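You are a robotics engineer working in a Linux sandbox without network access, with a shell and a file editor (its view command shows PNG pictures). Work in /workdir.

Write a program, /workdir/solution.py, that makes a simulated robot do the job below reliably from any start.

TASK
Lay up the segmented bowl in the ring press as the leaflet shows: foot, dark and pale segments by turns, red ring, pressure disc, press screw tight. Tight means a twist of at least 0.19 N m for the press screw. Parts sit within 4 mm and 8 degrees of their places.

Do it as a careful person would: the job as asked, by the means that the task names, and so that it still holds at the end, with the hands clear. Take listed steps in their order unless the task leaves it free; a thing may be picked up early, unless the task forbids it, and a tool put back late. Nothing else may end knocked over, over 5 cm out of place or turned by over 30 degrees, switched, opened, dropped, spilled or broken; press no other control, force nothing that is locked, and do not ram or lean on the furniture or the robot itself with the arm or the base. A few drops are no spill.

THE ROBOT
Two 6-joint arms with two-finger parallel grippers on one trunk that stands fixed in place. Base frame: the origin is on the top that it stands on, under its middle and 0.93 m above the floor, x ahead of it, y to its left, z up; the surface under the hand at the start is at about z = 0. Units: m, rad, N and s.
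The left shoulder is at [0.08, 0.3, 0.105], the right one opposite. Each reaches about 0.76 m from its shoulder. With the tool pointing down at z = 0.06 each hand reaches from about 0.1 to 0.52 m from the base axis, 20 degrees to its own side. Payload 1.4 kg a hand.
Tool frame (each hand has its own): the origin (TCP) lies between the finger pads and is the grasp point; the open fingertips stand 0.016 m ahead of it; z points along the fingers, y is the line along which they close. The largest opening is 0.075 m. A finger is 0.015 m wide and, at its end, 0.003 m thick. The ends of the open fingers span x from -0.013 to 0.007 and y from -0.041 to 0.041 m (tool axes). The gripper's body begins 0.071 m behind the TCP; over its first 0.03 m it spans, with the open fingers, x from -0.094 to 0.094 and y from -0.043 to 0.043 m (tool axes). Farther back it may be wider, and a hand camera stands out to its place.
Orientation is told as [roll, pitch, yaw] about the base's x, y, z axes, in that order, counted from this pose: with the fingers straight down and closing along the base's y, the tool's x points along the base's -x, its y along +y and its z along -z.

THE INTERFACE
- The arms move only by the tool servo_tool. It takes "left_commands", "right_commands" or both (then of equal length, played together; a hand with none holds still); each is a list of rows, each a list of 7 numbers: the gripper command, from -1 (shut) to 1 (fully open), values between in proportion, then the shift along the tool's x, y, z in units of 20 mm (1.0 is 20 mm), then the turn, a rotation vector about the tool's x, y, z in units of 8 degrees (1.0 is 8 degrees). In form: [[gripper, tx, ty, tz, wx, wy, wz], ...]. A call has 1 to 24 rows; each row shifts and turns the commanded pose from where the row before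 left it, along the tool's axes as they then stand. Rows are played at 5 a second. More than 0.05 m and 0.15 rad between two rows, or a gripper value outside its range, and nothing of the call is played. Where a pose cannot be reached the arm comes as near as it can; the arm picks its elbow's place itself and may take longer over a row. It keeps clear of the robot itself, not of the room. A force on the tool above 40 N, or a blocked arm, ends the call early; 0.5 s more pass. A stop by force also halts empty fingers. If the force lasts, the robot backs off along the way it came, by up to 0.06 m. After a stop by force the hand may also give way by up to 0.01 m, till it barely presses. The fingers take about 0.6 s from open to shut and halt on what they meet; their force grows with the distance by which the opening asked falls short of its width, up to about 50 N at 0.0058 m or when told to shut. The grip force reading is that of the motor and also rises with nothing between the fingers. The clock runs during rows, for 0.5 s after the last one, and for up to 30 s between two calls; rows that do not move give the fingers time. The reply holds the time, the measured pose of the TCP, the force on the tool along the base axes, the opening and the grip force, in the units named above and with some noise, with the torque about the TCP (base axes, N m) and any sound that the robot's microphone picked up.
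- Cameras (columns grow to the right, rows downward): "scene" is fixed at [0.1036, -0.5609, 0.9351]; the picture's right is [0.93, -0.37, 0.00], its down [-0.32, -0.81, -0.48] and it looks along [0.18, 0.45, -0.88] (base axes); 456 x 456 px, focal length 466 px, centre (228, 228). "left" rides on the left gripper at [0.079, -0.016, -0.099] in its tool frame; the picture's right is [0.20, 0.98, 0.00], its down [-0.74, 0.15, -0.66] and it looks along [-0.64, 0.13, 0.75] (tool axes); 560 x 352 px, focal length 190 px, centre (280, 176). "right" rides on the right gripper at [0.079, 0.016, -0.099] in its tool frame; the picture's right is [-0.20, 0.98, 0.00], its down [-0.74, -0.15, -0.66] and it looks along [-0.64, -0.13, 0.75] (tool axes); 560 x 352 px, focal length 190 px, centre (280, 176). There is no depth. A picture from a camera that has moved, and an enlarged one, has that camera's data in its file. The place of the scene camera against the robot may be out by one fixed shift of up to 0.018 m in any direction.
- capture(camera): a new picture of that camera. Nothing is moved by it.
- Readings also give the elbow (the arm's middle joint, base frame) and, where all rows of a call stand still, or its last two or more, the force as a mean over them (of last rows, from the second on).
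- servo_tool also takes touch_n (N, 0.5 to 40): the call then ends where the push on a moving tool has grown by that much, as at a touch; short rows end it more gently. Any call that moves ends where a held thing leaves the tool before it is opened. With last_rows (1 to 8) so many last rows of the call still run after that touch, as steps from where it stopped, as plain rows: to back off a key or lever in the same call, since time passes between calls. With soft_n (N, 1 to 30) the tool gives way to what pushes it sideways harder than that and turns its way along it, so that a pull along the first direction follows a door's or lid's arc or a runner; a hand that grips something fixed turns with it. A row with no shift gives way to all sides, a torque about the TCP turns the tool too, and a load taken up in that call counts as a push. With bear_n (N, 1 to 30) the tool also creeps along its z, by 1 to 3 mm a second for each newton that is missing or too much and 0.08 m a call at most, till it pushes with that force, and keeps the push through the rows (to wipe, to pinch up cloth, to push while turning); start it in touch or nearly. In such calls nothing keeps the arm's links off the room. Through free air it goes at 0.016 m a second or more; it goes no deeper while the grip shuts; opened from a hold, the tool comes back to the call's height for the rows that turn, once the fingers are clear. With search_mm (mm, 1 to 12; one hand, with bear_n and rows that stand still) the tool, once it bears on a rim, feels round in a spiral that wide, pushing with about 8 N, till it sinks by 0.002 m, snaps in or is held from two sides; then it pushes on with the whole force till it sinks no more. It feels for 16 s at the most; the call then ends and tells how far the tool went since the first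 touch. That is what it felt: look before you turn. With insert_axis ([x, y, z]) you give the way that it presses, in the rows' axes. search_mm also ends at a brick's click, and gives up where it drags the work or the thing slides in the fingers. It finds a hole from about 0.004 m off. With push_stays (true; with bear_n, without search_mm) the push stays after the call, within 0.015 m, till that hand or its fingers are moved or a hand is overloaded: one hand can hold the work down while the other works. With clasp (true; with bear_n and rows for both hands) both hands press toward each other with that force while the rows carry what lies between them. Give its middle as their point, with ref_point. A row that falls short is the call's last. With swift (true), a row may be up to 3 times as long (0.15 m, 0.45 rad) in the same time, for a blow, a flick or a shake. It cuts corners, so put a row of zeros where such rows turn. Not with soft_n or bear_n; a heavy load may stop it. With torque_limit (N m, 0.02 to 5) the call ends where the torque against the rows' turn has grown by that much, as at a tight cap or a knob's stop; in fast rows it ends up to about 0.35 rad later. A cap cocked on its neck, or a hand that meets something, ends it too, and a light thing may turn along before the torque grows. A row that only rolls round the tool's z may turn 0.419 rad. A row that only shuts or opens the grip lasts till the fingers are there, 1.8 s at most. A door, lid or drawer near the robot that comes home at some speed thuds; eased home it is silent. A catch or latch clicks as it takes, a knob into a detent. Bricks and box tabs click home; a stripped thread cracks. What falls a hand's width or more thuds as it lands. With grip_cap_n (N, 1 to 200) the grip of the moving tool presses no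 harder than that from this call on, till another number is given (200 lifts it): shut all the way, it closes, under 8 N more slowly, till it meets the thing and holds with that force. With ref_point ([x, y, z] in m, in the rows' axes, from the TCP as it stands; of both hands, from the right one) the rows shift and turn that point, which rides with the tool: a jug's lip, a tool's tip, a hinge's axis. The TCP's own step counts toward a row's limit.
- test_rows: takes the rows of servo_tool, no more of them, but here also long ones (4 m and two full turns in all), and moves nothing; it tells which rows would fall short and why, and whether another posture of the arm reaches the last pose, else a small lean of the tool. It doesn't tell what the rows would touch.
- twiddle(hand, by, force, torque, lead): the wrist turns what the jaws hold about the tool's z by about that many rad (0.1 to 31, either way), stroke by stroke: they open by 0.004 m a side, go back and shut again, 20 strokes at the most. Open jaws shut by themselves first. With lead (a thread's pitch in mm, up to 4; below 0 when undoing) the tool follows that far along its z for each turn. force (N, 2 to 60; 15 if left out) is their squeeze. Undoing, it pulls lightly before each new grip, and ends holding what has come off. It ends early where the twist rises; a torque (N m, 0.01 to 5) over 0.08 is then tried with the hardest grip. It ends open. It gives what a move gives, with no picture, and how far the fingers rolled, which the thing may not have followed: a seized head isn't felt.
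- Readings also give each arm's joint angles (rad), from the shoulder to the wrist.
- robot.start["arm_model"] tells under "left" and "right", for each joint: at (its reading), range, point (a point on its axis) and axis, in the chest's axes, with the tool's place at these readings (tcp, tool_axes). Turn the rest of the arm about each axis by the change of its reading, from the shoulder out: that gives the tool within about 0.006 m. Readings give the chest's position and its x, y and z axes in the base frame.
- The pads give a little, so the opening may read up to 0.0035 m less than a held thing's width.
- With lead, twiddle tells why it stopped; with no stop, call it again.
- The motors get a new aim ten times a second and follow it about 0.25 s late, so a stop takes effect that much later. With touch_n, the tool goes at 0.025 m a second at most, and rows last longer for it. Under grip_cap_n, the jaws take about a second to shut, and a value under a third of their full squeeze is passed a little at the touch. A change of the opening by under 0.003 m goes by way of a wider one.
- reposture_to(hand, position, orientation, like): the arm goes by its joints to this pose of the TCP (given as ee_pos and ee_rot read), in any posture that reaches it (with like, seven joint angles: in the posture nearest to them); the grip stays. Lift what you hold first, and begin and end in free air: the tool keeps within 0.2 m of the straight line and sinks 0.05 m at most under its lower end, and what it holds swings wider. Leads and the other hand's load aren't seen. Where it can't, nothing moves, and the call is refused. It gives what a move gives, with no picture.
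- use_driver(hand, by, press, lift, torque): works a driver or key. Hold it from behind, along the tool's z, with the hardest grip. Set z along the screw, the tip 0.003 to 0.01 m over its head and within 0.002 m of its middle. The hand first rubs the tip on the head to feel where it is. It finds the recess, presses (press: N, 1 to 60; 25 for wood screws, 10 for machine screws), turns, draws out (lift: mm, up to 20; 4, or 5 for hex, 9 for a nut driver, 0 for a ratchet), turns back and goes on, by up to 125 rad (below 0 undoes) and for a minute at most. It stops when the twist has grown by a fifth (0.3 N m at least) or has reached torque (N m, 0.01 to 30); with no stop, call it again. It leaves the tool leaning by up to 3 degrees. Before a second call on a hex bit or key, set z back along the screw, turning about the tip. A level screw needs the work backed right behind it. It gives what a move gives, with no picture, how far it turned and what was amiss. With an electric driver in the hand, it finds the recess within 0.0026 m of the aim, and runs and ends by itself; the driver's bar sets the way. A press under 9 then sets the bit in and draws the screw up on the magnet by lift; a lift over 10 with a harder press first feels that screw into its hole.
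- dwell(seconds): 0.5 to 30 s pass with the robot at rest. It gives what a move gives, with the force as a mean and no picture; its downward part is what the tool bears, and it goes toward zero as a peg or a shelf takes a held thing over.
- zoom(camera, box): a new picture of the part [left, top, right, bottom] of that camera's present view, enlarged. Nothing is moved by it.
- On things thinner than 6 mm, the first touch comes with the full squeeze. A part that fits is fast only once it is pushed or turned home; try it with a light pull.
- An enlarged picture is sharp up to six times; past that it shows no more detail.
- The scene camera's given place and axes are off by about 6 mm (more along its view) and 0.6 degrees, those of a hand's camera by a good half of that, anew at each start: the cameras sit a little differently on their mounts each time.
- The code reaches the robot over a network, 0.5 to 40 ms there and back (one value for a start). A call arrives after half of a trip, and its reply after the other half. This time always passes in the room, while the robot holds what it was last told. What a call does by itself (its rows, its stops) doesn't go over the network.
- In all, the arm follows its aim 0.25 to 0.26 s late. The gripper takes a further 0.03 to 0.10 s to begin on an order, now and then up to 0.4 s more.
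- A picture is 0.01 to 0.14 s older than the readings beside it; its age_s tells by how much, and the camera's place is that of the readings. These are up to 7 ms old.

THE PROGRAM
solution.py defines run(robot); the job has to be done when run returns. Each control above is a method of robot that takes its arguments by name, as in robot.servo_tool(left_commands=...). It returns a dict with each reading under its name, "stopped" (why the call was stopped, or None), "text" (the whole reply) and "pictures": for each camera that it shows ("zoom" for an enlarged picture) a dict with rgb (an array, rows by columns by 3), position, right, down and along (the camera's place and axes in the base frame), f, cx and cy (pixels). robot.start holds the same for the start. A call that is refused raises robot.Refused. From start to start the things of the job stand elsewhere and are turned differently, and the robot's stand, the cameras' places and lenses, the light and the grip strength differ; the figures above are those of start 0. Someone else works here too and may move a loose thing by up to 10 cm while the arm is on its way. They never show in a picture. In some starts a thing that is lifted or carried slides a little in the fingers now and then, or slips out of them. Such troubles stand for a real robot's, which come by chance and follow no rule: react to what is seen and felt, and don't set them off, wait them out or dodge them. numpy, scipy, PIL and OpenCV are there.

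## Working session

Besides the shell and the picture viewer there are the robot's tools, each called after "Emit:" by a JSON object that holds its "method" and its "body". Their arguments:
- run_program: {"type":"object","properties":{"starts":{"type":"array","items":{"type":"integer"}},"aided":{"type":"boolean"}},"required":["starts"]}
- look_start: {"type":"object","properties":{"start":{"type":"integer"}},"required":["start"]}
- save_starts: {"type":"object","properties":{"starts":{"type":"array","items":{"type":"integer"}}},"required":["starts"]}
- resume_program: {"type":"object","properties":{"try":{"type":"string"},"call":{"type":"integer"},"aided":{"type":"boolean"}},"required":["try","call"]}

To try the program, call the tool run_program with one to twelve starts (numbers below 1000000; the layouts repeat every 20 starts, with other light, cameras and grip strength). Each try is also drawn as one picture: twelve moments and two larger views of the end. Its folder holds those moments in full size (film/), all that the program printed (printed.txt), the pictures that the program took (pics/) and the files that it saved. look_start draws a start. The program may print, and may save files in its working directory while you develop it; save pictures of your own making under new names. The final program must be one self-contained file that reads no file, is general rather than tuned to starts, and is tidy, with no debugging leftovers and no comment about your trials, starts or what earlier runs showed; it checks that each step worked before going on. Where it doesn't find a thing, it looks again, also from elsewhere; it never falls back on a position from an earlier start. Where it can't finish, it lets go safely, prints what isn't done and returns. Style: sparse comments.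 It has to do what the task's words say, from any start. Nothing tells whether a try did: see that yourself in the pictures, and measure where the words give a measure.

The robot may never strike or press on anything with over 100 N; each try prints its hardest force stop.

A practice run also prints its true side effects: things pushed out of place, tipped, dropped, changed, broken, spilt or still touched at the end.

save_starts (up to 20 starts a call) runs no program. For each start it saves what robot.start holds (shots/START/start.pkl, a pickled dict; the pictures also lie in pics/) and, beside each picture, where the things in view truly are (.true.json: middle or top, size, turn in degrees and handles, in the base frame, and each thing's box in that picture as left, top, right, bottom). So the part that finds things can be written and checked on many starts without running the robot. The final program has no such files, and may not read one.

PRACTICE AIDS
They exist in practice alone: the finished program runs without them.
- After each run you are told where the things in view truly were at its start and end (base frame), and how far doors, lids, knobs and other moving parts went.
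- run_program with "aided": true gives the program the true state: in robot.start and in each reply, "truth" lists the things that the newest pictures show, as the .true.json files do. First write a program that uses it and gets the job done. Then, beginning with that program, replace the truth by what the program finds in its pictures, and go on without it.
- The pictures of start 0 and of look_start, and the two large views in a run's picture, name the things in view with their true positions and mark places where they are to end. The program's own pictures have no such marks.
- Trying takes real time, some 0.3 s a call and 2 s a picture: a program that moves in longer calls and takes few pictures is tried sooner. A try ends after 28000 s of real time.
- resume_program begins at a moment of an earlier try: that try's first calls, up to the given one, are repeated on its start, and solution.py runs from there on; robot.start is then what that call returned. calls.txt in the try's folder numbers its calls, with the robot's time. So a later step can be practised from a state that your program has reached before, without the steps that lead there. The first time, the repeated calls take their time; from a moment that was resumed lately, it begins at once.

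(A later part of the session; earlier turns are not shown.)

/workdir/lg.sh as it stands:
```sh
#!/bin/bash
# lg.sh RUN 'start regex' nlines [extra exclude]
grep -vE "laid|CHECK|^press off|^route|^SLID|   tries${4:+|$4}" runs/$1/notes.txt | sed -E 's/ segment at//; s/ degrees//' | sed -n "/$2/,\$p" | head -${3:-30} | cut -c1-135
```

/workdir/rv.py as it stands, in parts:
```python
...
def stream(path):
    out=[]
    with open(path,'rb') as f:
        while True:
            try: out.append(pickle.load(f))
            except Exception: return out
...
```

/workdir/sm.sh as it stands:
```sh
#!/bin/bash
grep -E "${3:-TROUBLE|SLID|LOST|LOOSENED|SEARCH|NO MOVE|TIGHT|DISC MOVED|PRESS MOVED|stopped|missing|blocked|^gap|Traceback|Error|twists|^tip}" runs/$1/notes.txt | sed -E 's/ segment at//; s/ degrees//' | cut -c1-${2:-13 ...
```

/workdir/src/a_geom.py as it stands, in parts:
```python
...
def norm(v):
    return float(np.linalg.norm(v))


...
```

Emit:
{"method": "run_program", "body": {"starts": [44,54,56,50,58,59,49,48,57,45,52,55]}}

```text
start 44: the program ran to its end; ended at 895 s after 1121 calls; force stops 0; side effects: none; picture: runs/024_start44/film.png
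truly, at the start (base frame, m): eight-sided bowl foot middle [0.436, 0.15, 0.018], turned 94.0 degrees; walnut bowl segment middle [0.191, 0.165, 0.018], turned -42.0 degrees; maple bowl segment middle [0.179, 0.249, 0.017], turned -77.0 degrees; walnut bowl segment middle [0.216, 0.392, 0.017], turned -2.0 degrees; maple bowl segment middle [0.352, 0.159, 0.025], turned 2.0 degrees; walnut bowl segment middle [0.337, 0.238, 0.025], turned 86.0 degrees; maple bowl segment middle [0.34, 0.379, 0.021], turned -68.0 degrees; walnut bowl segment middle [0.405, 0.236, 0.025], turned -90.0 degrees; maple bowl segment middle [0.443, 0.365, 0.025], turned -102.0 degrees; red bowl segment middle [0.254, -0.162, 0.025], turned -167.0 degrees; red bowl segment middle [0.265, -0.217, 0.025], turned 0.0 degrees; red bowl segment middle [0.183, -0.353, 0.016], turned -5.0 degrees; red bowl segment middle [0.251, -0.412, 0.013], turned 155.0 degrees; red bowl segment middle [0.338, -0.154, 0.025], turned 155.0 degrees; red bowl segment middle [0.358, -0.217, 0.025], turned 0.0 degrees; red bowl segment middle [0.344, -0.283, 0.025], turned 169.0 degrees
truly, at the end (base frame, m): maple bowl segment middle [0.392, 0.023, 0.054], turned -45.0 degrees; red bowl segment middle [0.338, -0.064, 0.079], turned 157.0 degrees; red bowl segment middle [0.306, -0.033, 0.079], turned 112.0 degrees; red bowl segment middle [0.306, 0.011, 0.079], turned 67.0 degrees; red bowl segment middle [0.414, -0.032, 0.079], turned -112.0 degrees; red bowl segment middle [0.414, 0.013, 0.079], turned -67.0 degrees; red bowl segment middle [0.382, 0.044, 0.079], turned -22.0 degrees; red bowl segment middle [0.381, -0.065, 0.079], turned -158.0 degrees; red bowl segment middle [0.337, 0.044, 0.079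], turned 22.0 degrees; pressure disc middle [0.36, -0.011, 0.102], turned -66.0 degrees; press screw middle [0.36, -0.01, 0.093], turned -18.0 degrees; ring press middle [0.36, -0.01, 0.043], turned -90.0 degrees; long cardboard box middle [0.39, -0.73, 0.1], turned -178.0 degrees; bowl parts board middle [0.39, -0.01, 0.031], turned -90.0 degrees
walnut segment at 0 degrees: the part is not where it was
walnut segment at 0 degrees: the part lies otherwise than thought
walnut segment at 0 degrees: the place is not free
walnut segment at 0 degrees: the part has slipped out
walnut segment at 90 degrees: the part lies otherwise than thought
walnut segment at 90 degrees: the part lies otherwise than thought
red segment at 157.5 degrees: the part lies otherwise than thought
red segment at 157.5 degrees: no room for the fingers
The bowl is laid up and the press screw is tight.

start 54: the program ran to its end; ended at 910 s after 985 calls; force stops 0; side effects: none; picture: runs/024_start54/film.png
truly, at the start (base frame, m): eight-sided bowl foot middle [0.41, 0.047, 0.018], turned -90.0 degrees; walnut bowl segment middle [0.238, 0.067, 0.025], turned -21.0 degrees; maple bowl segment middle [0.22, 0.128, 0.025], turned -176.0 degrees; walnut bowl segment middle [0.223, 0.228, 0.025], turned 60.0 degrees; maple bowl segment middle [0.335, 0.045, 0.025], turned -90.0 degrees; walnut bowl segment middle [0.335, 0.13, 0.025], turned -90.0 degrees; maple bowl segment middle [0.321, 0.303, 0.013], turned -34.0 degrees; walnut bowl segment middle [0.402, 0.155, 0.025], turned -153.0 degrees; maple bowl segment middle [0.424, 0.238, 0.025], turned 38.0 degrees; red bowl segment middle [0.199, -0.243, 0.021], turned -155.0 degrees; red bowl segment middle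 [0.231, -0.318, 0.025], turned -98.0 degrees; red bowl segment middle [0.178, -0.394, 0.013], turned -1.0 degrees; red bowl segment middle [0.207, -0.508, 0.013], turned 93.0 degrees; red bowl segment middle [0.358, -0.252, 0.025], turned 0.0 degrees; red bowl segment middle [0.358, -0.317, 0.025], turned 0.0 degrees; red bowl segment middle [0.347, -0.392, 0.025], turned -16.0 degrees
truly, at the end (base frame, m): maple bowl segment middle [0.328, -0.143, 0.054], turned 135.0 degrees; walnut bowl segment middle [0.36, -0.155, 0.054], turned -180.0 degrees; maple bowl segment middle [0.392, -0.077, 0.054], turned -45.0 degrees; walnut bowl segment middle [0.36, -0.064, 0.054], turned 0.0 degrees; maple bowl segment middle [0.328, -0.078, 0.054], turned 45.0 degrees; red bowl segment middle [0.381, -0.164, 0.079], turned -158.0 degrees; red bowl segment middle [0.337, -0.057, 0.079], turned 22.0 degrees; red bowl segment middle [0.337, -0.164, 0.079], turned 157.0 degrees; red bowl segment middle [0.306, -0.133, 0.079], turned 112.0 degrees; red bowl segment middle [0.413, -0.132, 0.079], turned -113.0 degrees; red bowl segment middle [0.413, -0.085, 0.079], turned -68.0 degrees; red bowl segment middle [0.381, -0.055, 0.079], turned -23.0 degrees; pressure disc middle [0.36, -0.111, 0.102], turned -40.0 degrees; press screw middle [0.36, -0.11, 0.093], turned 112.0 degrees; spare bar lamp middle [0.177, 0.617, 0.011], turned -172.0 degrees; ring press middle [0.36, -0.11, 0.043], turned -90.0 degrees
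maple segment at 135 degrees: the part is not where it was
The bowl is laid up and the press screw is tight.

start 56: the program ran to its end; ended at 857 s after 1075 calls; force stops 0; side effects: none; picture: runs/024_start56/film.png
truly, at the start (base frame, m): eight-sided bowl foot middle [0.41, 0.147, 0.018], turned -90.0 degrees; walnut bowl segment middle [0.266, 0.13, 0.025], turned 99.0 degrees; maple bowl segment middle [0.223, 0.213, 0.025], turned 16.0 degrees; walnut bowl segment middle [0.256, 0.388, 0.017], turned -160.0 degrees; maple bowl segment middle [0.335, 0.145, 0.025], turned -90.0 degrees; walnut bowl segment middle [0.335, 0.23, 0.025], turned -90.0 degrees; maple bowl segment middle [0.36, 0.33, 0.025], turned 46.0 degrees; walnut bowl segment middle [0.405, 0.236, 0.025], turned -90.0 degrees; maple bowl segment middle [0.449, 0.379, 0.021], turned 56.0 degrees; red bowl segment middle [0.22, -0.064, 0.025], turned -47.0 degrees; red bowl segment middle [0.244, -0.242, 0.025], turned 105.0 degrees; red bowl segment middle [0.166, -0.278, 0.013], turned -178.0 degrees; red bowl segment middle [0.185, -0.347, 0.013], turned 108.0 degrees; red bowl segment middle [0.358, -0.152, 0.025], turned 0.0 degrees; red bowl segment middle [0.356, -0.202, 0.025], turned -8.0 degrees; red bowl segment middle [0.358, -0.282, 0.025], turned 0.0 degrees
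truly, at the end (base frame, m): walnut bowl segment middle [0.314, -0.011, 0.054], turned 90.0 degrees; walnut bowl segment middle [0.359, 0.035, 0.054], turned -1.0 degrees; maple bowl segment middle [0.327, 0.021, 0.054], turned 45.0 degrees; red bowl segment middle [0.339, -0.065, 0.079], turned 158.0 degrees; red bowl segment middle [0.383, -0.064, 0.079], turned -157.0 degrees; red bowl segment middle [0.305, 0.01, 0.079], turned 68.0 degrees; red bowl segment middle [0.414, -0.033, 0.079], turned -112.0 degrees; red bowl segment middle [0.335, 0.043, 0.079], turned 23.0 degrees; red bowl segment middle [0.382, 0.043, 0.079], turned -23.0 degrees; red bowl segment middle [0.307, -0.034, 0.079], turned 113.0 degrees; red bowl segment middle [0.415, 0.011, 0.079], turned -67.0 degrees; pressure disc middle [0.36, -0.011, 0.102], turned 39.0 degrees; press screw middle [0.36, -0.01, 0.093], turned 130.0 degrees; ring press middle [0.36, -0.01, 0.043], turned -90.0 degrees; spare bar lamp middle [0.177, 0.717, 0.011], turned -172.0 degrees; long cardboard box middle [0.39, -0.73, 0.1], turned -178.0 degrees
walnut segment at 180 degrees: the part is not where it was
red segment at 157.5 degrees: the part is not where it was
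red segment at 157.5 degrees: the part lies otherwise than thought
red segment at 157.5 degrees: the part lies otherwise than thought
The bowl is laid up and the press screw is tight.

start 50: the program ran to its end; ended at 837 s after 853 calls; force stops 0; side effects: none; picture: runs/024_start50/film.png
truly, at the start (base frame, m): eight-sided bowl foot middle [0.469, 0.077, 0.018], turned 93.0 degrees; walnut bowl segment middle [0.212, 0.018, 0.025], turned -115.0 degrees; maple bowl segment middle [0.239, 0.102, 0.025], turned -8.0 degrees; walnut bowl segment middle [0.219, 0.294, 0.013], turned -82.0 degrees; maple bowl segment middle [0.335, 0.045, 0.025], turned -90.0 degrees; walnut bowl segment middle [0.335, 0.13, 0.025], turned -90.0 degrees; maple bowl segment middle [0.283, 0.291, 0.013], turned 167.0 degrees; walnut bowl segment middle [0.427, 0.154, 0.025], turned 169.0 degrees; maple bowl segment middle [0.398, 0.259, 0.025], turned 80.0 degrees; red bowl segment middle [0.212, -0.308, 0.025], turned -128.0 degrees; red bowl segment middle [0.265, -0.382, 0.025], turned 0.0 degrees; red bowl segment middle [0.198, -0.447, 0.02], turned -27.0 degrees; red bowl segment middle [0.358, -0.252, 0.025], turned 0.0 degrees; red bowl segment middle [0.358, -0.317, 0.025], turned 0.0 degrees; red bowl segment middle [0.358, -0.382, 0.025], turned 0.0 degrees; red bowl segment middle [0.332, -0.438, 0.025], turned -22.0 degrees
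truly, at the end (base frame, m): walnut bowl segment middle [0.36, -0.156, 0.054], turned 180.0 degrees; maple bowl segment middle [0.328, -0.143, 0.054], turned 135.0 degrees; maple bowl segment middle [0.392, -0.078, 0.054], turned -45.0 degrees; red bowl segment middle [0.337, -0.164, 0.079], turned 158.0 degrees; red bowl segment middle [0.382, -0.163, 0.079], turned -157.0 degrees; red bowl segment middle [0.413, -0.086, 0.079], turned -68.0 degrees; red bowl segment middle [0.306, -0.132, 0.079], turned 113.0 degrees; red bowl segment middle [0.305, -0.089, 0.079], turned 68.0 degrees; red bowl segment middle [0.415, -0.13, 0.079], turned -113.0 degrees; red bowl segment middle [0.381, -0.057, 0.079], turned -23.0 degrees; pressure disc middle [0.359, -0.111, 0.102], turned -60.0 degrees; press screw middle [0.36, -0.11, 0.093], turned -34.0 degrees; ring press middle [0.36, -0.11, 0.043], turned -90.0 degrees; spare bar lamp middle [0.177, 0.617, 0.011], turned -172.0 degrees; bowl parts board middle [0.39, -0.11, 0.031], turned -90.0 degrees
tightening: the knob cannot be made out
The bowl is laid up and the press screw is tight.

start 58: the program ran to its end; ended at 840 s after 852 calls; force stops 0; side effects: none; picture: runs/024_start58/film.png
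truly, at the start (base frame, m): eight-sided bowl foot middle [0.41, 0.047, 0.018], turned -90.0 degrees; walnut bowl segment middle [0.22, 0.048, 0.025], turned 157.0 degrees; maple bowl segment middle [0.261, 0.118, 0.025], turned -33.0 degrees; walnut bowl segment middle [0.216, 0.221, 0.025], turned 41.0 degrees; maple bowl segment middle [0.335, 0.045, 0.025], turned -90.0 degrees; walnut bowl segment middle [0.335, 0.13, 0.025], turned -90.0 degrees; maple bowl segment middle [0.316, 0.253, 0.025], turned 53.0 degrees; walnut bowl segment middle [0.405, 0.136, 0.025], turned -90.0 degrees; maple bowl segment middle [0.447, 0.239, 0.025], turned -138.0 degrees; red bowl segment middle [0.223, -0.25, 0.025], turned -26.0 degrees; red bowl segment middle [0.282, -0.356, 0.025], turned -3.0 degrees; red bowl segment middle [0.172, -0.406, 0.013], turned 15.0 degrees; red bowl segment middle [0.301, -0.506, 0.02], turned -100.0 degrees; red bowl segment middle [0.358, -0.252, 0.025], turned 0.0 degrees; red bowl segment middle [0.358, -0.317, 0.025], turned 0.0 degrees; red bowl segment middle [0.358, -0.382, 0.025], turned 0.0 degrees
truly, at the end (base frame, m): walnut bowl segment middle [0.314, -0.11, 0.054], turned 90.0 degrees; maple bowl segment middle [0.328, -0.143, 0.054], turned 135.0 degrees; walnut bowl segment middle [0.36, -0.156, 0.054], turned 180.0 degrees; maple bowl segment middle [0.393, -0.079, 0.054], turned -46.0 degrees; walnut bowl segment middle [0.36, -0.064, 0.054], turned 0.0 degrees; maple bowl segment middle [0.328, -0.078, 0.054], turned 45.0 degrees; red bowl segment middle [0.414, -0.087, 0.079], turned -68.0 degrees; red bowl segment middle [0.306, -0.132, 0.079], turned 112.0 degrees; red bowl segment middle [0.383, -0.164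, 0.079], turned -157.0 degrees; red bowl segment middle [0.383, -0.056, 0.079], turned -23.0 degrees; red bowl segment middle [0.337, -0.057, 0.079], turned 22.0 degrees; red bowl segment middle [0.337, -0.164, 0.079], turned 157.0 degrees; red bowl segment middle [0.415, -0.131, 0.079], turned -113.0 degrees; red bowl segment middle [0.306, -0.088, 0.079], turned 67.0 degrees; pressure disc middle [0.36, -0.111, 0.102], turned -60.0 degrees; press screw middle [0.36, -0.11, 0.093], turned -152.0 degrees
walnut segment at 0 degrees: the hand met something
The bowl is laid up and the press screw is tight.

start 59: the program ran to its end; ended at 1000 s after 1057 calls; force stops 0; side effects: none; picture: runs/024_start59/film.png
truly, at the start (base frame, m): eight-sided bowl foot middle [0.42, 0.261, 0.018], turned -75.0 degrees; walnut bowl segment middle [0.265, 0.245, 0.025], turned -90.0 degrees; maple bowl segment middle [0.229, 0.319, 0.025], turned -120.0 degrees; walnut bowl segment middle [0.222, 0.439, 0.025], turned -118.0 degrees; maple bowl segment middle [0.335, 0.245, 0.025], turned -90.0 degrees; walnut bowl segment middle [0.301, 0.316, 0.025], turned -143.0 degrees; maple bowl segment middle [0.375, 0.492, 0.017], turned 138.0 degrees; walnut bowl segment middle [0.405, 0.336, 0.025], turned -90.0 degrees; maple bowl segment middle [0.405, 0.42, 0.025], turned -90.0 degrees; red bowl segment middle [0.197, -0.039, 0.021], turned 143.0 degrees; red bowl segment middle [0.236, -0.125, 0.025], turned 16.0 degrees; red bowl segment middle [0.265, -0.182, 0.025], turned 0.0 degrees; red bowl segment middle [0.182, -0.21, 0.013], turned 50.0 degrees; red bowl segment middle [0.358, -0.052, 0.025], turned 0.0 degrees; red bowl segment middle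 [0.358, -0.117, 0.025], turned 0.0 degrees; red bowl segment middle [0.358, -0.182, 0.025], turned 0.0 degrees
truly, at the end (base frame, m): maple bowl segment middle [0.328, 0.057, 0.054], turned 135.0 degrees; walnut bowl segment middle [0.359, 0.135, 0.054], turned 0.0 degrees; maple bowl segment middle [0.327, 0.121, 0.054], turned 45.0 degrees; red bowl segment middle [0.306, 0.067, 0.079], turned 114.0 degrees; red bowl segment middle [0.337, 0.036, 0.079], turned 160.0 degrees; red bowl segment middle [0.381, 0.144, 0.079], turned -23.0 degrees; red bowl segment middle [0.306, 0.111, 0.079], turned 68.0 degrees; red bowl segment middle [0.414, 0.068, 0.079], turned -112.0 degrees; red bowl segment middle [0.337, 0.143, 0.079], turned 23.0 degrees; red bowl segment middle [0.381, 0.035, 0.079], turned -155.0 degrees; pressure disc middle [0.359, 0.089, 0.102], turned -26.0 degrees; press screw middle [0.36, 0.09, 0.093], turned 71.0 degrees; long cardboard box middle [0.39, -0.63, 0.1], turned -178.0 degrees; ring press middle [0.36, 0.09, 0.043], turned -90.0 degrees; bowl parts board middle [0.39, 0.09, 0.031], turned -90.0 degrees
tightening: the thread does not take
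press screw: no room for the fingers
The bowl is laid up and the press screw is tight.

start 49: the program ran to its end; ended at 855 s after 948 calls; force stops 0; side effects: none; picture: runs/024_start49/film.png
truly, at the start (base frame, m): eight-sided bowl foot middle [0.452, 0.102, 0.018], turned -65.0 degrees; maple bowl segment middle [0.18, 0.179, 0.017], turned -161.0 degrees; walnut bowl segment middle [0.172, 0.256, 0.017], turned 89.0 degrees; maple bowl segment middle [0.343, 0.08, 0.025], turned -32.0 degrees; walnut bowl segment middle [0.335, 0.18, 0.025], turned -90.0 degrees; maple bowl segment middle [0.321, 0.288, 0.025], turned -62.0 degrees; walnut bowl segment middle [0.405, 0.186, 0.025], turned -90.0 degrees; maple bowl segment middle [0.406, 0.254, 0.025], turned -42.0 degrees; red bowl segment middle [0.173, -0.224, 0.013], turned -98.0 degrees; red bowl segment middle [0.252, -0.31, 0.025], turned 6.0 degrees; red bowl segment middle [0.171, -0.376, 0.013], turned -55.0 degrees; red bowl segment middle [0.293, -0.471, 0.013], turned -114.0 degrees; red bowl segment middle [0.358, -0.202, 0.025], turned 0.0 degrees; red bowl segment middle [0.358, -0.267, 0.025], turned 0.0 degrees; red bowl segment middle [0.358, -0.332, 0.025], turned 0.0 degrees; red bowl segment middle [0.358, -0.397, 0.025], turned 0.0 degrees
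truly, at the end (base frame, m): walnut bowl segment middle [0.36, -0.106, 0.054], turned -180.0 degrees; red bowl segment middle [0.382, -0.114, 0.079], turned -157.0 degrees; red bowl segment middle [0.337, -0.114, 0.079], turned 158.0 degrees; red bowl segment middle [0.415, -0.08, 0.079], turned -113.0 degrees; pressure disc middle [0.359, -0.061, 0.102], turned -60.0 degrees; press screw middle [0.36, -0.06, 0.093], turned -23.0 degrees; ring press middle [0.36, -0.06, 0.043], turned -90.0 degrees; spare bar lamp middle [0.177, 0.667, 0.011], turned -172.0 degrees; bowl parts board middle [0.39, -0.06, 0.031], turned -90.0 degrees; long cardboard box middle [0.39, -0.78, 0.1], turned -178.0 degrees
walnut segment at 90 degrees: the part is not where it was
tightening: the knob cannot be made out
The bowl is laid up and the press screw is tight.

start 48: the program ran to its end; ended at 782 s after 851 calls; force stops 0; side effects: none; picture: runs/024_start48/film.png
truly, at the start (base frame, m): eight-sided bowl foot middle [0.423, 0.151, 0.018], turned 139.0 degrees; walnut bowl segment middle [0.215, 0.145, 0.025], turned -90.0 degrees; maple bowl segment middle [0.19, 0.25, 0.025], turned -69.0 degrees; walnut bowl segment middle [0.187, 0.35, 0.025], turned 1.0 degrees; maple bowl segment middle [0.323, 0.132, 0.025], turned 152.0 degrees; walnut bowl segment middle [0.257, 0.243, 0.025], turned -14.0 degrees; maple bowl segment middle [0.279, 0.395, 0.013], turned 177.0 degrees; walnut bowl segment middle [0.355, 0.236, 0.025], turned -90.0 degrees; maple bowl segment middle [0.402, 0.395, 0.017], turned 14.0 degrees; red bowl segment middle [0.215, -0.152, 0.025], turned 0.0 degrees; red bowl segment middle [0.215, -0.282, 0.025], turned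 0.0 degrees; red bowl segment middle [0.227, -0.418, 0.013], turned 13.0 degrees; red bowl segment middle [0.308, -0.152, 0.025], turned 0.0 degrees; red bowl segment middle [0.308, -0.217, 0.025], turned 0.0 degrees; red bowl segment middle [0.289, -0.285, 0.025], turned 96.0 degrees; red bowl segment middle [0.323, -0.421, 0.013], turned 94.0 degrees
truly, at the end (base frame, m): maple bowl segment middle [0.342, 0.022, 0.054], turned -47.0 degrees; red bowl segment middle [0.332, 0.044, 0.079], turned -24.0 degrees; red bowl segment middle [0.363, -0.033, 0.079], turned -113.0 degrees; red bowl segment middle [0.255, 0.011, 0.079], turned 67.0 degrees; red bowl segment middle [0.364, 0.014, 0.079], turned -69.0 degrees; red bowl segment middle [0.256, -0.033, 0.079], turned 112.0 degrees; red bowl segment middle [0.287, -0.064, 0.079], turned 157.0 degrees; pressure disc middle [0.309, -0.011, 0.102], turned -68.0 degrees; press screw middle [0.31, -0.01, 0.093], turned -18.0 degrees; ring press middle [0.31, -0.01, 0.043], turned -90.0 degrees; long cardboard box middle [0.34, -0.73, 0.1], turned -178.0 degrees; bowl parts board middle [0.34, -0.01, 0.031], turned -90.0 degrees; spare bar lamp middle [0.127, 0.717, 0.011], turned -172.0 degrees
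walnut segment at 270 degrees: the part is not where it was
The bowl is laid up and the press screw is tight.

start 57: the program ran to its end; ended at 812 s after 885 calls; force stops 0; side effects: none; picture: runs/024_start57/film.png
truly, at the start (base frame, m): eight-sided bowl foot middle [0.407, 0.045, 0.018], turned -174.0 degrees; walnut bowl segment middle [0.215, 0.045, 0.025], turned -90.0 degrees; maple bowl segment middle [0.19, 0.129, 0.025], turned 159.0 degrees; walnut bowl segment middle [0.167, 0.246, 0.025], turned -5.0 degrees; maple bowl segment middle [0.317, 0.032, 0.025], turned -120.0 degrees; walnut bowl segment middle [0.285, 0.13, 0.025], turned -90.0 degrees; maple bowl segment middle [0.313, 0.315, 0.013], turned -26.0 degrees; walnut bowl segment middle [0.355, 0.136, 0.025], turned -90.0 degrees; maple bowl segment middle [0.424, 0.247, 0.025], turned -77.0 degrees; red bowl segment middle [0.251, -0.241, 0.025], turned 22.0 degrees; red bowl segment middle [0.193, -0.312, 0.025], turned -2.0 degrees; red bowl segment middle [0.141, -0.502, 0.018], turned 20.0 degrees; red bowl segment middle [0.333, -0.249, 0.025], turned 103.0 degrees; red bowl segment middle [0.308, -0.317, 0.025], turned 0.0 degrees; red bowl segment middle [0.308, -0.382, 0.025], turned 0.0 degrees; red bowl segment middle [0.317, -0.529, 0.013], turned -17.0 degrees
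truly, at the end (base frame, m): walnut bowl segment middle [0.309, -0.155, 0.054], turned 180.0 degrees; walnut bowl segment middle [0.31, -0.065, 0.054], turned 0.0 degrees; maple bowl segment middle [0.342, -0.078, 0.054], turned -45.0 degrees; red bowl segment middle [0.287, -0.058, 0.079], turned 23.0 degrees; red bowl segment middle [0.256, -0.089, 0.079], turned 68.0 degrees; red bowl segment middle [0.331, -0.057, 0.079], turned -22.0 degrees; red bowl segment middle [0.287, -0.164, 0.079], turned 158.0 degrees; red bowl segment middle [0.333, -0.163, 0.079], turned -157.0 degrees; red bowl segment middle [0.365, -0.13, 0.079], turned -112.0 degrees; red bowl segment middle [0.256, -0.133, 0.079], turned 113.0 degrees; red bowl segment middle [0.363, -0.086, 0.079], turned -67.0 degrees; pressure disc middle [0.309, -0.111, 0.102], turned -59.0 degrees; press screw middle [0.31, -0.11, 0.093], turned -38.0 degrees; ring press middle [0.31, -0.11, 0.043], turned -90.0 degrees; bowl parts board middle [0.34, -0.11, 0.031], turned -90.0 degrees; spare bar lamp middle [0.127, 0.617, 0.011], turned -172.0 degrees
The bowl is laid up and the press screw is tight.

start 45: the program ran to its end; ended at 782 s after 861 calls; force stops 0; side effects: none; picture: runs/024_start45/film.png
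truly, at the start (base frame, m): eight-sided bowl foot middle [0.462, -0.057, 0.018], turned 158.0 degrees; walnut bowl segment middle [0.236, -0.04, 0.025], turned 99.0 degrees; maple bowl segment middle [0.194, 0.053, 0.019], turned -150.0 degrees; walnut bowl segment middle [0.237, 0.194, 0.017], turned 141.0 degrees; maple bowl segment middle [0.355, -0.054, 0.025], turned 144.0 degrees; walnut bowl segment middle [0.335, 0.03, 0.025], turned -90.0 degrees; maple bowl segment middle [0.335, 0.115, 0.025], turned -90.0 degrees; walnut bowl segment middle [0.405, 0.036, 0.025], turned -90.0 degrees; maple bowl segment middle [0.384, 0.213, 0.013], turned -97.0 degrees; red bowl segment middle [0.279, -0.35, 0.025], turned 161.0 degrees; red bowl segment middle [0.173, -0.373, 0.013], turned 50.0 degrees; red bowl segment middle [0.178, -0.589, 0.013], turned 46.0 degrees; red bowl segment middle [0.358, -0.352, 0.025], turned 0.0 degrees; red bowl segment middle [0.358, -0.417, 0.025], turned 0.0 degrees; red bowl segment middle [0.358, -0.482, 0.025], turned 0.0 degrees; pressure disc middle [0.493, -0.42, 0.029], turned -90.0 degrees
truly, at the end (base frame, m): eight-sided bowl foot middle [0.36, -0.211, 0.048], turned -179.0 degrees; walnut bowl segment middle [0.314, -0.21, 0.054], turned 91.0 degrees; maple bowl segment middle [0.328, -0.178, 0.054], turned 45.0 degrees; walnut bowl segment middle [0.36, -0.164, 0.054], turned 0.0 degrees; maple bowl segment middle [0.328, -0.243, 0.054], turned 135.0 degrees; walnut bowl segment middle [0.36, -0.256, 0.054], turned -180.0 degrees; maple bowl segment middle [0.392, -0.243, 0.054], turned -135.0 degrees; red bowl segment middle [0.306, -0.233, 0.079], turned 113.0 degrees; red bowl segment middle [0.382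, -0.264, 0.079], turned -157.0 degrees; red bowl segment middle [0.337, -0.264, 0.079], turned 158.0 degrees; red bowl segment middle [0.381, -0.157, 0.079], turned -22.0 degrees; red bowl segment middle [0.413, -0.187, 0.079], turned -67.0 degrees; red bowl segment middle [0.336, -0.158, 0.079], turned 23.0 degrees; red bowl segment middle [0.305, -0.189, 0.079], turned 68.0 degrees; pressure disc middle [0.359, -0.211, 0.102], turned -51.0 degrees; press screw middle [0.36, -0.21, 0.093], turned -20.0 degrees
The bowl is laid up and the press screw is tight.

start 52: the program ran to its end; ended at 894 s after 937 calls; force stops 0; side effects: none; picture: runs/024_start52/film.png
truly, at the start (base frame, m): eight-sided bowl foot middle [0.421, 0.083, 0.018], turned -87.0 degrees; walnut bowl segment middle [0.201, 0.105, 0.022], turned 29.0 degrees; maple bowl segment middle [0.265, 0.18, 0.025], turned -90.0 degrees; walnut bowl segment middle [0.304, 0.263, 0.025], turned -177.0 degrees; maple bowl segment middle [0.333, 0.081, 0.025], turned -53.0 degrees; walnut bowl segment middle [0.335, 0.18, 0.025], turned -90.0 degrees; maple bowl segment middle [0.326, 0.343, 0.013], turned 57.0 degrees; walnut bowl segment middle [0.385, 0.163, 0.025], turned 85.0 degrees; maple bowl segment middle [0.441, 0.341, 0.013], turned -39.0 degrees; red bowl segment middle [0.204, -0.131, 0.023], turned 17.0 degrees; red bowl segment middle [0.265, -0.332, 0.025], turned 0.0 degrees; red bowl segment middle [0.174, -0.346, 0.016], turned 73.0 degrees; red bowl segment middle [0.358, -0.202, 0.025], turned 0.0 degrees; red bowl segment middle [0.332, -0.264, 0.025], turned 30.0 degrees; red bowl segment middle [0.358, -0.332, 0.025], turned 0.0 degrees; red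 bowl segment middle [0.358, -0.397, 0.025], turned 0.0 degrees
truly, at the end (base frame, m): walnut bowl segment middle [0.36, -0.106, 0.054], turned -180.0 degrees; maple bowl segment middle [0.328, -0.093, 0.054], turned 136.0 degrees; red bowl segment middle [0.306, -0.082, 0.079], turned 113.0 degrees; red bowl segment middle [0.336, -0.114, 0.079], turned 158.0 degrees; red bowl segment middle [0.306, -0.038, 0.079], turned -112.0 degrees; red bowl segment middle [0.381, -0.114, 0.079], turned -158.0 degrees; red bowl segment middle [0.414, -0.082, 0.079], turned -113.0 degrees; red bowl segment middle [0.338, -0.008, 0.079], turned 23.0 degrees; pressure disc middle [0.359, -0.06, 0.102], turned -58.0 degrees; press screw middle [0.36, -0.06, 0.093], turned -85.0 degrees; ring press middle [0.36, -0.06, 0.043], turned -90.0 degrees; spare bar lamp middle [0.177, 0.667, 0.011], turned -172.0 degrees; bowl parts board middle [0.39, -0.06, 0.031], turned -90.0 degrees
walnut segment at 270 degrees: out of reach
The bowl is laid up and the press screw is tight.

start 55: the program ran to its end; ended at 927 s after 1204 calls; force stops 0; side effects: none; picture: runs/024_start55/film.png
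truly, at the start (base frame, m): eight-sided bowl foot middle [0.41, 0.147, 0.018], turned -90.0 degrees; walnut bowl segment middle [0.167, 0.143, 0.013], turned -133.0 degrees; maple bowl segment middle [0.285, 0.221, 0.025], turned 95.0 degrees; walnut bowl segment middle [0.196, 0.337, 0.021], turned 146.0 degrees; maple bowl segment middle [0.335, 0.145, 0.025], turned -90.0 degrees; walnut bowl segment middle [0.335, 0.23, 0.025], turned -90.0 degrees; maple bowl segment middle [0.365, 0.306, 0.025], turned 14.0 degrees; walnut bowl segment middle [0.405, 0.236, 0.025], turned -90.0 degrees; maple bowl segment middle [0.384, 0.383, 0.013], turned -2.0 degrees; red bowl segment middle [0.265, -0.152, 0.025], turned 0.0 degrees; red bowl segment middle [0.176, -0.222, 0.016], turned 83.0 degrees; red bowl segment middle [0.167, -0.321, 0.013], turned 66.0 degrees; red bowl segment middle [0.291, -0.391, 0.023], turned -102.0 degrees; red bowl segment middle [0.358, -0.152, 0.025], turned 0.0 degrees; red bowl segment middle [0.358, -0.217, 0.025], turned 0.0 degrees; red bowl segment middle [0.358, -0.282, 0.025], turned 0.0 degrees
truly, at the end (base frame, m): maple bowl segment middle [0.392, 0.022, 0.054], turned -45.0 degrees; maple bowl segment middle [0.328, 0.022, 0.054], turned 46.0 degrees; red bowl segment middle [0.337, -0.064, 0.079], turned 158.0 degrees; red bowl segment middle [0.306, 0.01, 0.079], turned 68.0 degrees; red bowl segment middle [0.336, 0.042, 0.079], turned 23.0 degrees; red bowl segment middle [0.38, 0.045, 0.079], turned -23.0 degrees; red bowl segment middle [0.413, 0.015, 0.079], turned -69.0 degrees; pressure disc middle [0.36, -0.01, 0.102], turned -68.0 degrees; press screw middle [0.36, -0.01, 0.093], turned -14.0 degrees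; ring press middle [0.36, -0.01, 0.043], turned -90.0 degrees; spare bar lamp middle [0.177, 0.717, 0.011], turned -172.0 degrees; long cardboard box middle [0.39, -0.73, 0.1], turned -178.0 degrees; bowl parts board middle [0.39, -0.01, 0.031], turned -90.0 degrees; end chest top drawer middle [0.164, -0.63, -0.145], slid to 0.0 (shut 0.0, open 0.42)
truly, parts that move: end chest top drawer slides from 0 (shut) to 420 (open) mm: 0 at the start, 0 to 0 on the way, 0 at the end
walnut segment at 90 degrees: the hand met something
maple segment at 135 degrees: the part lies otherwise than thought
red segment at 292.5 degrees: the part has slipped out
The bowl is laid up and the press screw is tight.
```

```bash
cd /workdir && cp -r src src_v5 && for r in runs/024_*; do echo "== $r"; ./sm.sh ${r#runs/} 120 'TROUBLE|LOST|LOOSENED|SEARCH|NO MOVE|TIGHT|DISC MOVED|PRESS MOVED|stopped|missing|blocked|^gap|Traceback|Error|twists|END STOP' | grep -v "stopped .* the torque\|stopped .*torque"; done; ls runs/024_start44
```

```text
== runs/024_start44
press [354.6 -8.2 42.0 0.0 0.0 0.9] missing () 20
TROUBLE 235 the part is not where it was
TROUBLE 241 the part lies otherwise than thought
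TROUBLE 298 the place is not free
stopped left stopped in row 1 (left hand): the held thing left the tool; the comman ()
TROUBLE 300 the part has slipped out
LOST walnut [242.4 125.6 64.5 -0.0 -0.0 -30.0]
TROUBLE 417 the part lies otherwise than thought
TROUBLE 434 the part lies otherwise than thought
TROUBLE 821 the part lies otherwise than thought
TROUBLE 826 no room for the fingers
twists (0.23 0.26 0.31 0.36 0.42 0.4 0.45 0.49 0.49 0.59)
== runs/024_start45
press [348.7 -220.0 42.0 0.0 0.0 -1.9] missing () 20
twists (0.3 0.3 0.38 0.36 0.42 0.44 0.44 0.48 0.49 0.52)
== runs/024_start48
press [298.5 -19.9 42.0 0.0 0.0 -1.7] missing () 20
TROUBLE 143 the part is not where it was
twists (0.22 0.25 0.3 0.31 0.43 0.42 0.53 0.45 0.55 0.55)
== runs/024_start49
press [346.4 -66.1 42.0 0.0 0.0 -1.1] missing () 20
TROUBLE 334 the part is not where it was
TROUBLE 848 the knob cannot be made out
twists (0.18 0.21 0.27 0.28 0.31 0.38 0.42 0.44 0.48 0.49)
twists (0.58 0.82 0.65)
== runs/024_start50
press [353.0 -117.6 42.0 0.0 0.0 -1.4] missing () 20
TROUBLE 804 the knob cannot be made out
twists (0.24 0.26 0.29 0.45 0.4 0.37 0.53 0.52)
== runs/024_start52
press [358.9 -60.2 42.0 0.0 0.0 0.1] missing () 20
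TROUBLE 159 out of reach
stopped right out of reach (row 6 (row 6: the arm would meet the robot's body; short by 0.004 m and 0.0 rad))
twists (0.26 0.3 0.35 0.48 0.5 0.38 0.34 0.44 0.5 0.5)
twists (0.49 0.58 0.78)
== runs/024_start54
TIGHT route 0.3 -0.022 (0.03 0.0223)
TIGHT route 0.3 -0.0153 (0.021 0.03)
press [359.8 -114.9 42.0 0.0 0.0 -1.6] missing () 20
TROUBLE 315 the part is not where it was
twists (0.2 0.27 0.51 0.27 0.35 0.42 0.4 0.4 0.44 0.55)
twists (0.67 0.67 0.86)
== runs/024_start55
press [356.0 -14.2 42.0 0.0 0.0 -1.0] missing () 22
stopped left out of reach (row 5 (row 5: the arm would meet the robot's body; short by 0.005 m and 0.0 rad))
blocked [-2.8 2.2 -1.0 -0.0 0.0 0.1] (0.2 0 1.1)
TROUBLE 384 the hand met something
TROUBLE 531 the part lies otherwise than thought
stopped right stopped in row 8 (right hand): the held thing left the tool; the comma ()
TROUBLE 641 the part has slipped out
LOST red [274.7 -182.7 56.1 -0.4 0.1 120.5]
twists (0.31 0.25 0.3 0.32 0.4 0.44 0.44 0.5 0.66)
== runs/024_start56
press [348.1 -18.3 42.0 0.0 0.0 -1.5] missing () 20
TROUBLE 75 the part is not where it was
TROUBLE 622 the part is not where it was
TROUBLE 691 the part lies otherwise than thought
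TROUBLE 707 the part lies otherwise than thought
twists (0.21 0.35 0.3 0.53 0.41 0.44 0.46 0.52 0.6)
== runs/024_start57
press [309.6 -115.3 42.0 0.0 0.0 -1.0] missing () 20
twists (0.27 0.31 0.29 0.36 0.39 0.49 0.43 0.44 0.45 0.52)
twists (0.51 0.46 0.54 0.59)
== runs/024_start58
TIGHT route 0.3 -0.00733 (0.03 0.03)
press [372.0 -117.1 42.0 0.0 0.0 -0.8] missing () 20
blocked [4.3 0.3 6.0 -0.4 0.4 0.1] (3.7 3.2 0.3)
TROUBLE 183 the hand met something
twists (0.22 0.29 0.26 0.3 0.36 0.43 0.41 0.52 0.53)
== runs/024_start59
TIGHT route 0.3 -0.00502 (0.03 0.03)
press [360.0 80.5 42.0 0.0 0.0 -1.7] missing () 20
DISC MOVED
DISC MOVED
TROUBLE 795 the thread does not take
LOOSENED pressure disc 1.42
TROUBLE 870 no room for the fingers
twists (0.17 0.12 0.17 0.26 0.33 0.36 0.28 0.32 0.31 0.5)
twists (0.77 0.57 0.54)
calls.txt
check0040.pkl
check0088.pkl
check0128.pkl
check0154.pkl
check0180.pkl
check0198.pkl
check0229.pkl
check0235.pkl
check0241.pkl
check0306.pkl
check0334.pkl
check0360.pkl
check0417.pkl
check0434.pkl
check0473.pkl
check0504.pkl
check0549.pkl
check0577.pkl
check0608.pkl
check0636.pkl
check0664.pkl
check0693.pkl
check0724.pkl
check0754.pkl
check0782.pkl
check0821.pkl
check0826.pkl
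check0876.pkl
check0916.pkl
check0942.pkl
film
film.png
notes.txt
pics
printed.txt
records.pkl
replies.pkl
solution.py
```

View /workdir/runs/024_start44/film.png

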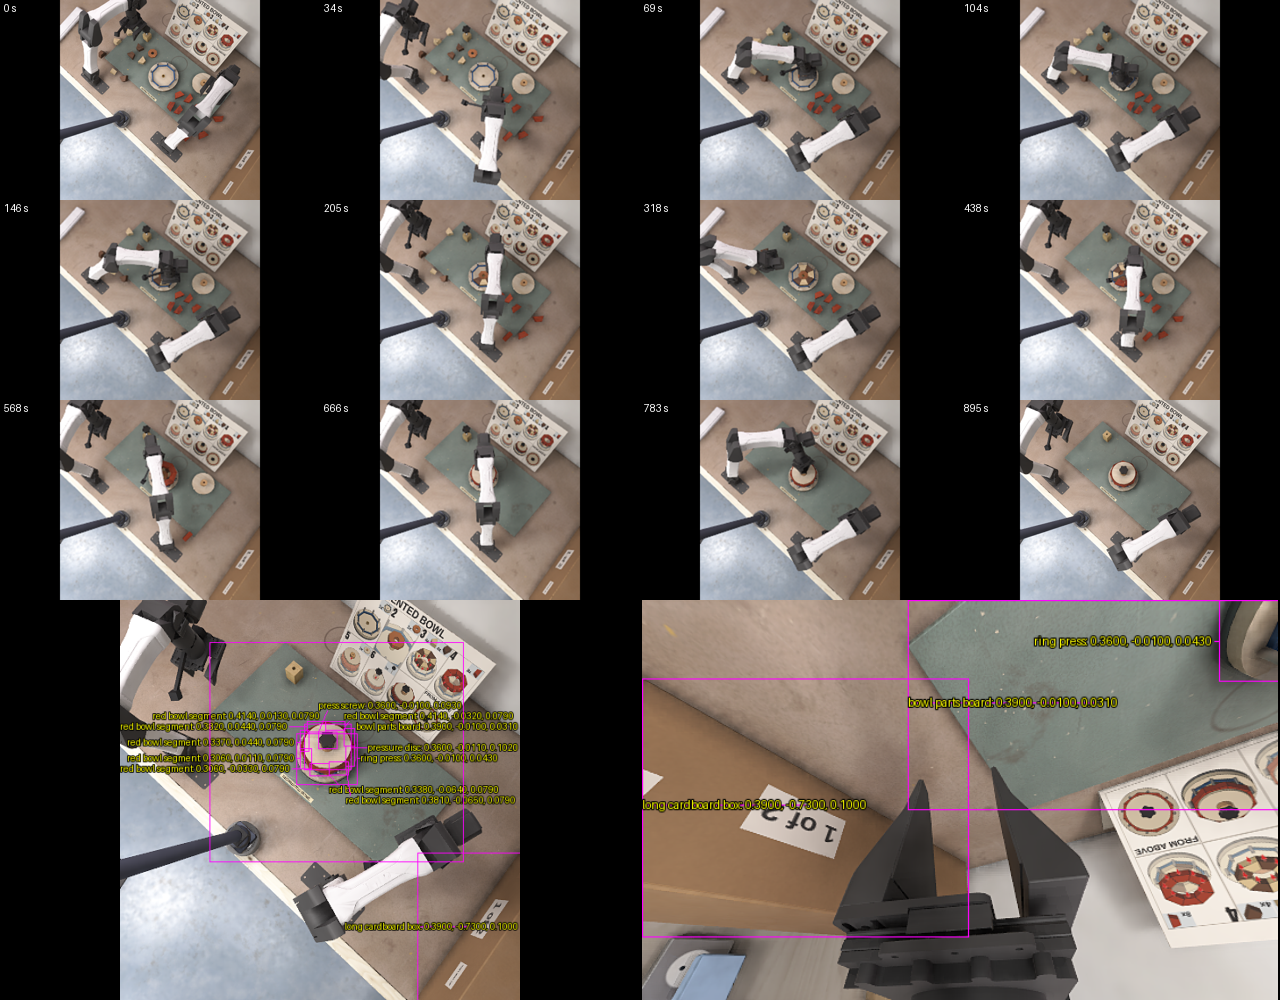

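```bash
cd /workdir && cat > t55.py <<'E'
from t39 import *
import glob,re
for run in sorted(glob.glob('runs/%s*'%sys.argv[1])):
    S=[];F=0
    for n,name,kw,rep in stream(run+'/replies.pkl'):
        for k in rep:
            if 'sound' in k or 'heard' in k: S.append((n,str(rep[k])[:40]))
        if name=='servo_tool':
            for s in ('left','right'):
                f=norm(np.array(rep[s+'_ft_force']))
                if f>F: F,at=f,n
    print(run[5:],'maxF %.0f at %d'%(F,at),S[:8])
E
python t55.py 024; ./lg.sh 024_start59 'MOVE .* pressure disc' 90 'hold|^press [0-9]' | cut -c1-110
```

```text
024_start44 maxF 8 at 113 []
024_start45 maxF 6 at 722 []
024_start48 maxF 5 at 564 []
024_start49 maxF 11 at 676 []
024_start50 maxF 7 at 785 []
024_start52 maxF 9 at 932 []
024_start54 maxF 8 at 915 []
024_start55 maxF 6 at 209 []
024_start56 maxF 7 at 999 []
024_start57 maxF 8 at 815 []
024_start58 maxF 8 at 678 []
024_start59 maxF 6 at 459 []
MOVE 546 652 pressure disc right [480.6 -151.6 36.2 -0.2 -0.0 -0.4] 11 2.74 False
near 658 0.727 0.956 [-0.1 -0.1 -0.4 0.1 0.1 0.1]
near 660 0.691 0.945 [0.3 -1.3 0.2 0.0 0.1 -0.5]
grasp off [0.3 0.3 0.7 -0.1 0.0 -0.5]
in hand [0.2 -0.2 1.7 0.1 -0.1 -0.1]
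steer [-1.4 0.5 -2.9 -0.2 0.7 0.4]
steer [1.0 -0.7 4.2 0.2 -0.6 -0.1]
seat [0.0 0.0 -0.5 -0.1 0.2 0.2] (0.6 1.2 -0.6)
MOVE 577 686 press screw left [503.6 336.4 110.1 -0.3 -0.1 28.4] 1 0.973 False
near 692 0.628 0.899 [-2.5 0.1 0.5 -0.1 0.8 0.2]
near 694 0.654 0.862 [-0.1 0.6 -0.2 -0.0 -1.0 0.2]
grasp off [-1.1 0.7 -0.5 0.1 -0.1 0.0]
in hand [-0.2 0.6 -5.5 -0.8 3.0 0.5]
disc 701 0.375 0.573 89 [-4.6 -5.4 1.1 -0.0 -0.9 0.0]
disc 703 0.697 0.956 114 [0.3 4.0 -0.8 0.1 0.4 0.0]
DISC MOVED
steer [-0.5 -3.2 -2.3 -0.0 -0.1 -0.2]
disc 707 0.695 0.935 107 [0.9 0.5 -0.1 -0.0 -0.0 0.0]
steer [0.0 -0.8 -0.3 -0.0 0.4 -0.1]
disc 710 0.696 0.933 105 [-0.8 -0.2 -0.0 0.0 -0.0 0.0]
tip [0.5 -0.6 -0.2 -0.2 -0.5 -0.2]
disc 713 0.713 0.971 104 [-0.4 0.1 0.3 -0.0 -0.0 0.0]
steer [0.5 0.2 -0.2 -0.1 -0.9 0.2]
disc 715 0.702 0.954 108 [0.1 0.0 -0.5 0.0 0.1 0.0]
tip [-0.0 -0.9 -0.1 -0.1 -0.7 -0.4]
disc 718 0.731 0.957 94 [1.4 -0.0 0.1 0.0 0.0 0.0]
steer [1.0 -0.9 0.6 -0.3 -0.9 0.5]
disc 722 0.734 0.969 96 [-1.1 0.1 0.1 -0.0 -0.0 0.0]
steer [0.3 0.9 0.1 0.1 0.3 -0.1]
disc 725 0.718 0.96 100 [0.6 -0.0 -0.0 -0.1 0.0 0.0]
tip [2.7 0.2 -0.1 -0.2 -0.7 -0.2]
disc 728 0.702 0.953 107 [-1.1 -0.1 0.2 0.0 -0.1 0.0]
steer [0.4 1.6 0.4 -0.4 -1.1 0.4]
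disc 730 0.684 0.93 115 [-0.5 -0.6 0.2 0.0 0.0 -0.0]
steer [-0.4 0.6 -0.6 0.1 -0.0 -0.3]
disc 732 0.708 0.932 117 [0.2 0.5 -0.2 -0.1 0.1 0.0]
tip [-6.1 0.4 -5.9 0.1 0.8 -0.6]
disc 734 0.721 0.957 141 [1.0 -0.4 0.3 -0.1 -0.0 -0.0]
steer [-3.1 0.3 -0.7 0.4 0.8 0.7]
disc 740 0.725 0.964 140 [-0.6 -3.1 -0.2 0.0 0.0 -0.0]
DISC MOVED
steer [-0.8 -0.5 -0.9 -0.0 0.2 0.1]
disc 743 0.718 0.972 142 [0.8 -0.4 -0.0 0.0 0.0 -0.1]
tip [-1.5 -1.0 -3.3 -0.0 -0.1 -0.0]
disc 748 0.71 0.944 124 [-3.8 -5.2 -0.5 0.1 -0.6 -0.0]
knob 748 0.467 0.794 [0.7 2.0 104.1 -1.5 -0.5 -58.3]
disc 750 0.682 0.929 127 [-0.5 -0.2 0.4 -0.0 0.0 0.0]
knob 750 0.431 0.823 [-0.6 1.8 104.8 -1.6 -1.6 -61.6]
stroke 92.9 8.38 (0.05 -0.03 0.01) 0.0422
disc 759 0.721 0.992 128 [-0.4 -0.4 -0.3 0.0 -0.2 -0.0]
knob 759 0.359 0.669 [-1.5 0.7 105.3 -0.1 -0.7 -154.4]
stroke 118 8.88 (0.14 0.02 0.05) 0.0423
disc 766 0.717 0.97 132 [0.5 1.1 0.3 -0.0 0.0 -0.0]
knob 766 0.342 0.717 [-2.5 -0.1 105.2 -0.5 -0.4 85.2]
stroke 120 8.79 (0.09 0.02 0.04) 0.0423
disc 773 0.728 0.977 128 [-0.3 -0.6 0.3 -0.0 0.0 0.0]
knob 773 0.514 0.869 [-0.5 -0.4 104.8 0.0 -0.2 -31.0]
stroke 118 8.44 (0.06 -0.03 0.02) 0.0427
disc 781 0.722 0.969 129 [0.4 -0.2 0.2 0.0 -0.0 -0.0]
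knob 781 0.504 0.851 [-1.2 0.3 104.8 1.2 0.1 -149.0]
stroke 123 8.45 (0.09 -0.01 -0.01) 0.0426
disc 788 0.724 0.969 131 [-0.3 -0.6 -0.3 -0.0 -0.0 -0.0]
knob 788 0.481 0.843 [-1.9 -0.1 105.2 -1.0 0.3 89.3]
stroke 121 8.79 (0.06 -0.07 0) 0.0423
disc 794 0.719 0.97 133 [0.1 -0.2 -0.3 0.0 0.0 -0.0]
knob 794 0.468 0.867 [-0.8 0.3 104.9 0.1 -0.6 -35.7]
TROUBLE 795 the thread does not take
set down [-6.7 -16.0 -0.5 -6.7 -2.6 0.3]
found 812 screw [424.8 326.7 32.7 94.6 -49.7 -127.2] 0.681 0
LOOSENED pressure disc 1.42
MOVE 717 820 pressure disc left [361.0 74.9 109.5 0.0 0.1 43.6] 129 3.19 False
near 825 0.74 0.965 [0.0 0.0 0.4 -0.1 -0.2 -0.2]
near 827 0.73 0.964 [0.1 0.0 0.0 0.0 -0.0 0.1]
grasp off [-0.4 1.1 0.3 -0.0 -0.1 -0.2]
in hand [0.1 0.4 0.1 0.2 -0.0 0.3]
steer [0.2 0.6 -1.6 0.3 -0.3 0.6]
steer [-0.4 0.1 0.5 -0.1 -0.0 0.1]
seat [-0.2 0.2 -0.5 -0.1 -0.0 -0.2] (-0.3 -0.1 2.4)
found 849 screw [426.0 325.6 31.6 98.5 -47.0 -132.0] 0.584 1
gone 849 screw [500.1 318.4 111.6 -8.6 -7.8 25.4]
MOVE 741 848 press screw left [426.0 325.6 31.6 98.5 -47.0 -132.0] 208 4.9 [296.4 283.5 35.3 -72.0 72.0 119.4]
near 853 0.42 0.81 [-0.6 1.2 0.0 0.7 -0.3 -0.1]
near 855 0.369 0.692 [-0.6 -0.2 0.9 1.0 0.6 0.8]
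grasp off [0.4 0.1 -0.6 0.2 -0.2 -0.1]
in hand [0.0 0.4 -1.8 -9.9 -18.2 0.4]
set down [1.5 0.8 1.0 -0.0 0.1 0.6]
MOVE 762 868 press screw left [298.8 277.7 33.9 -72.3 72.1 121.1] 127 2.47 False
found 871 screw [297.8 279.7 34.1 -75.7 69.4 119.4] 0.528 1
TROUBLE 870 no room for the fingers
MOVE 768 870 press screw left [297.8 279.7 34.1 -75.7 69.4 119.4] 139 4.66 False
```

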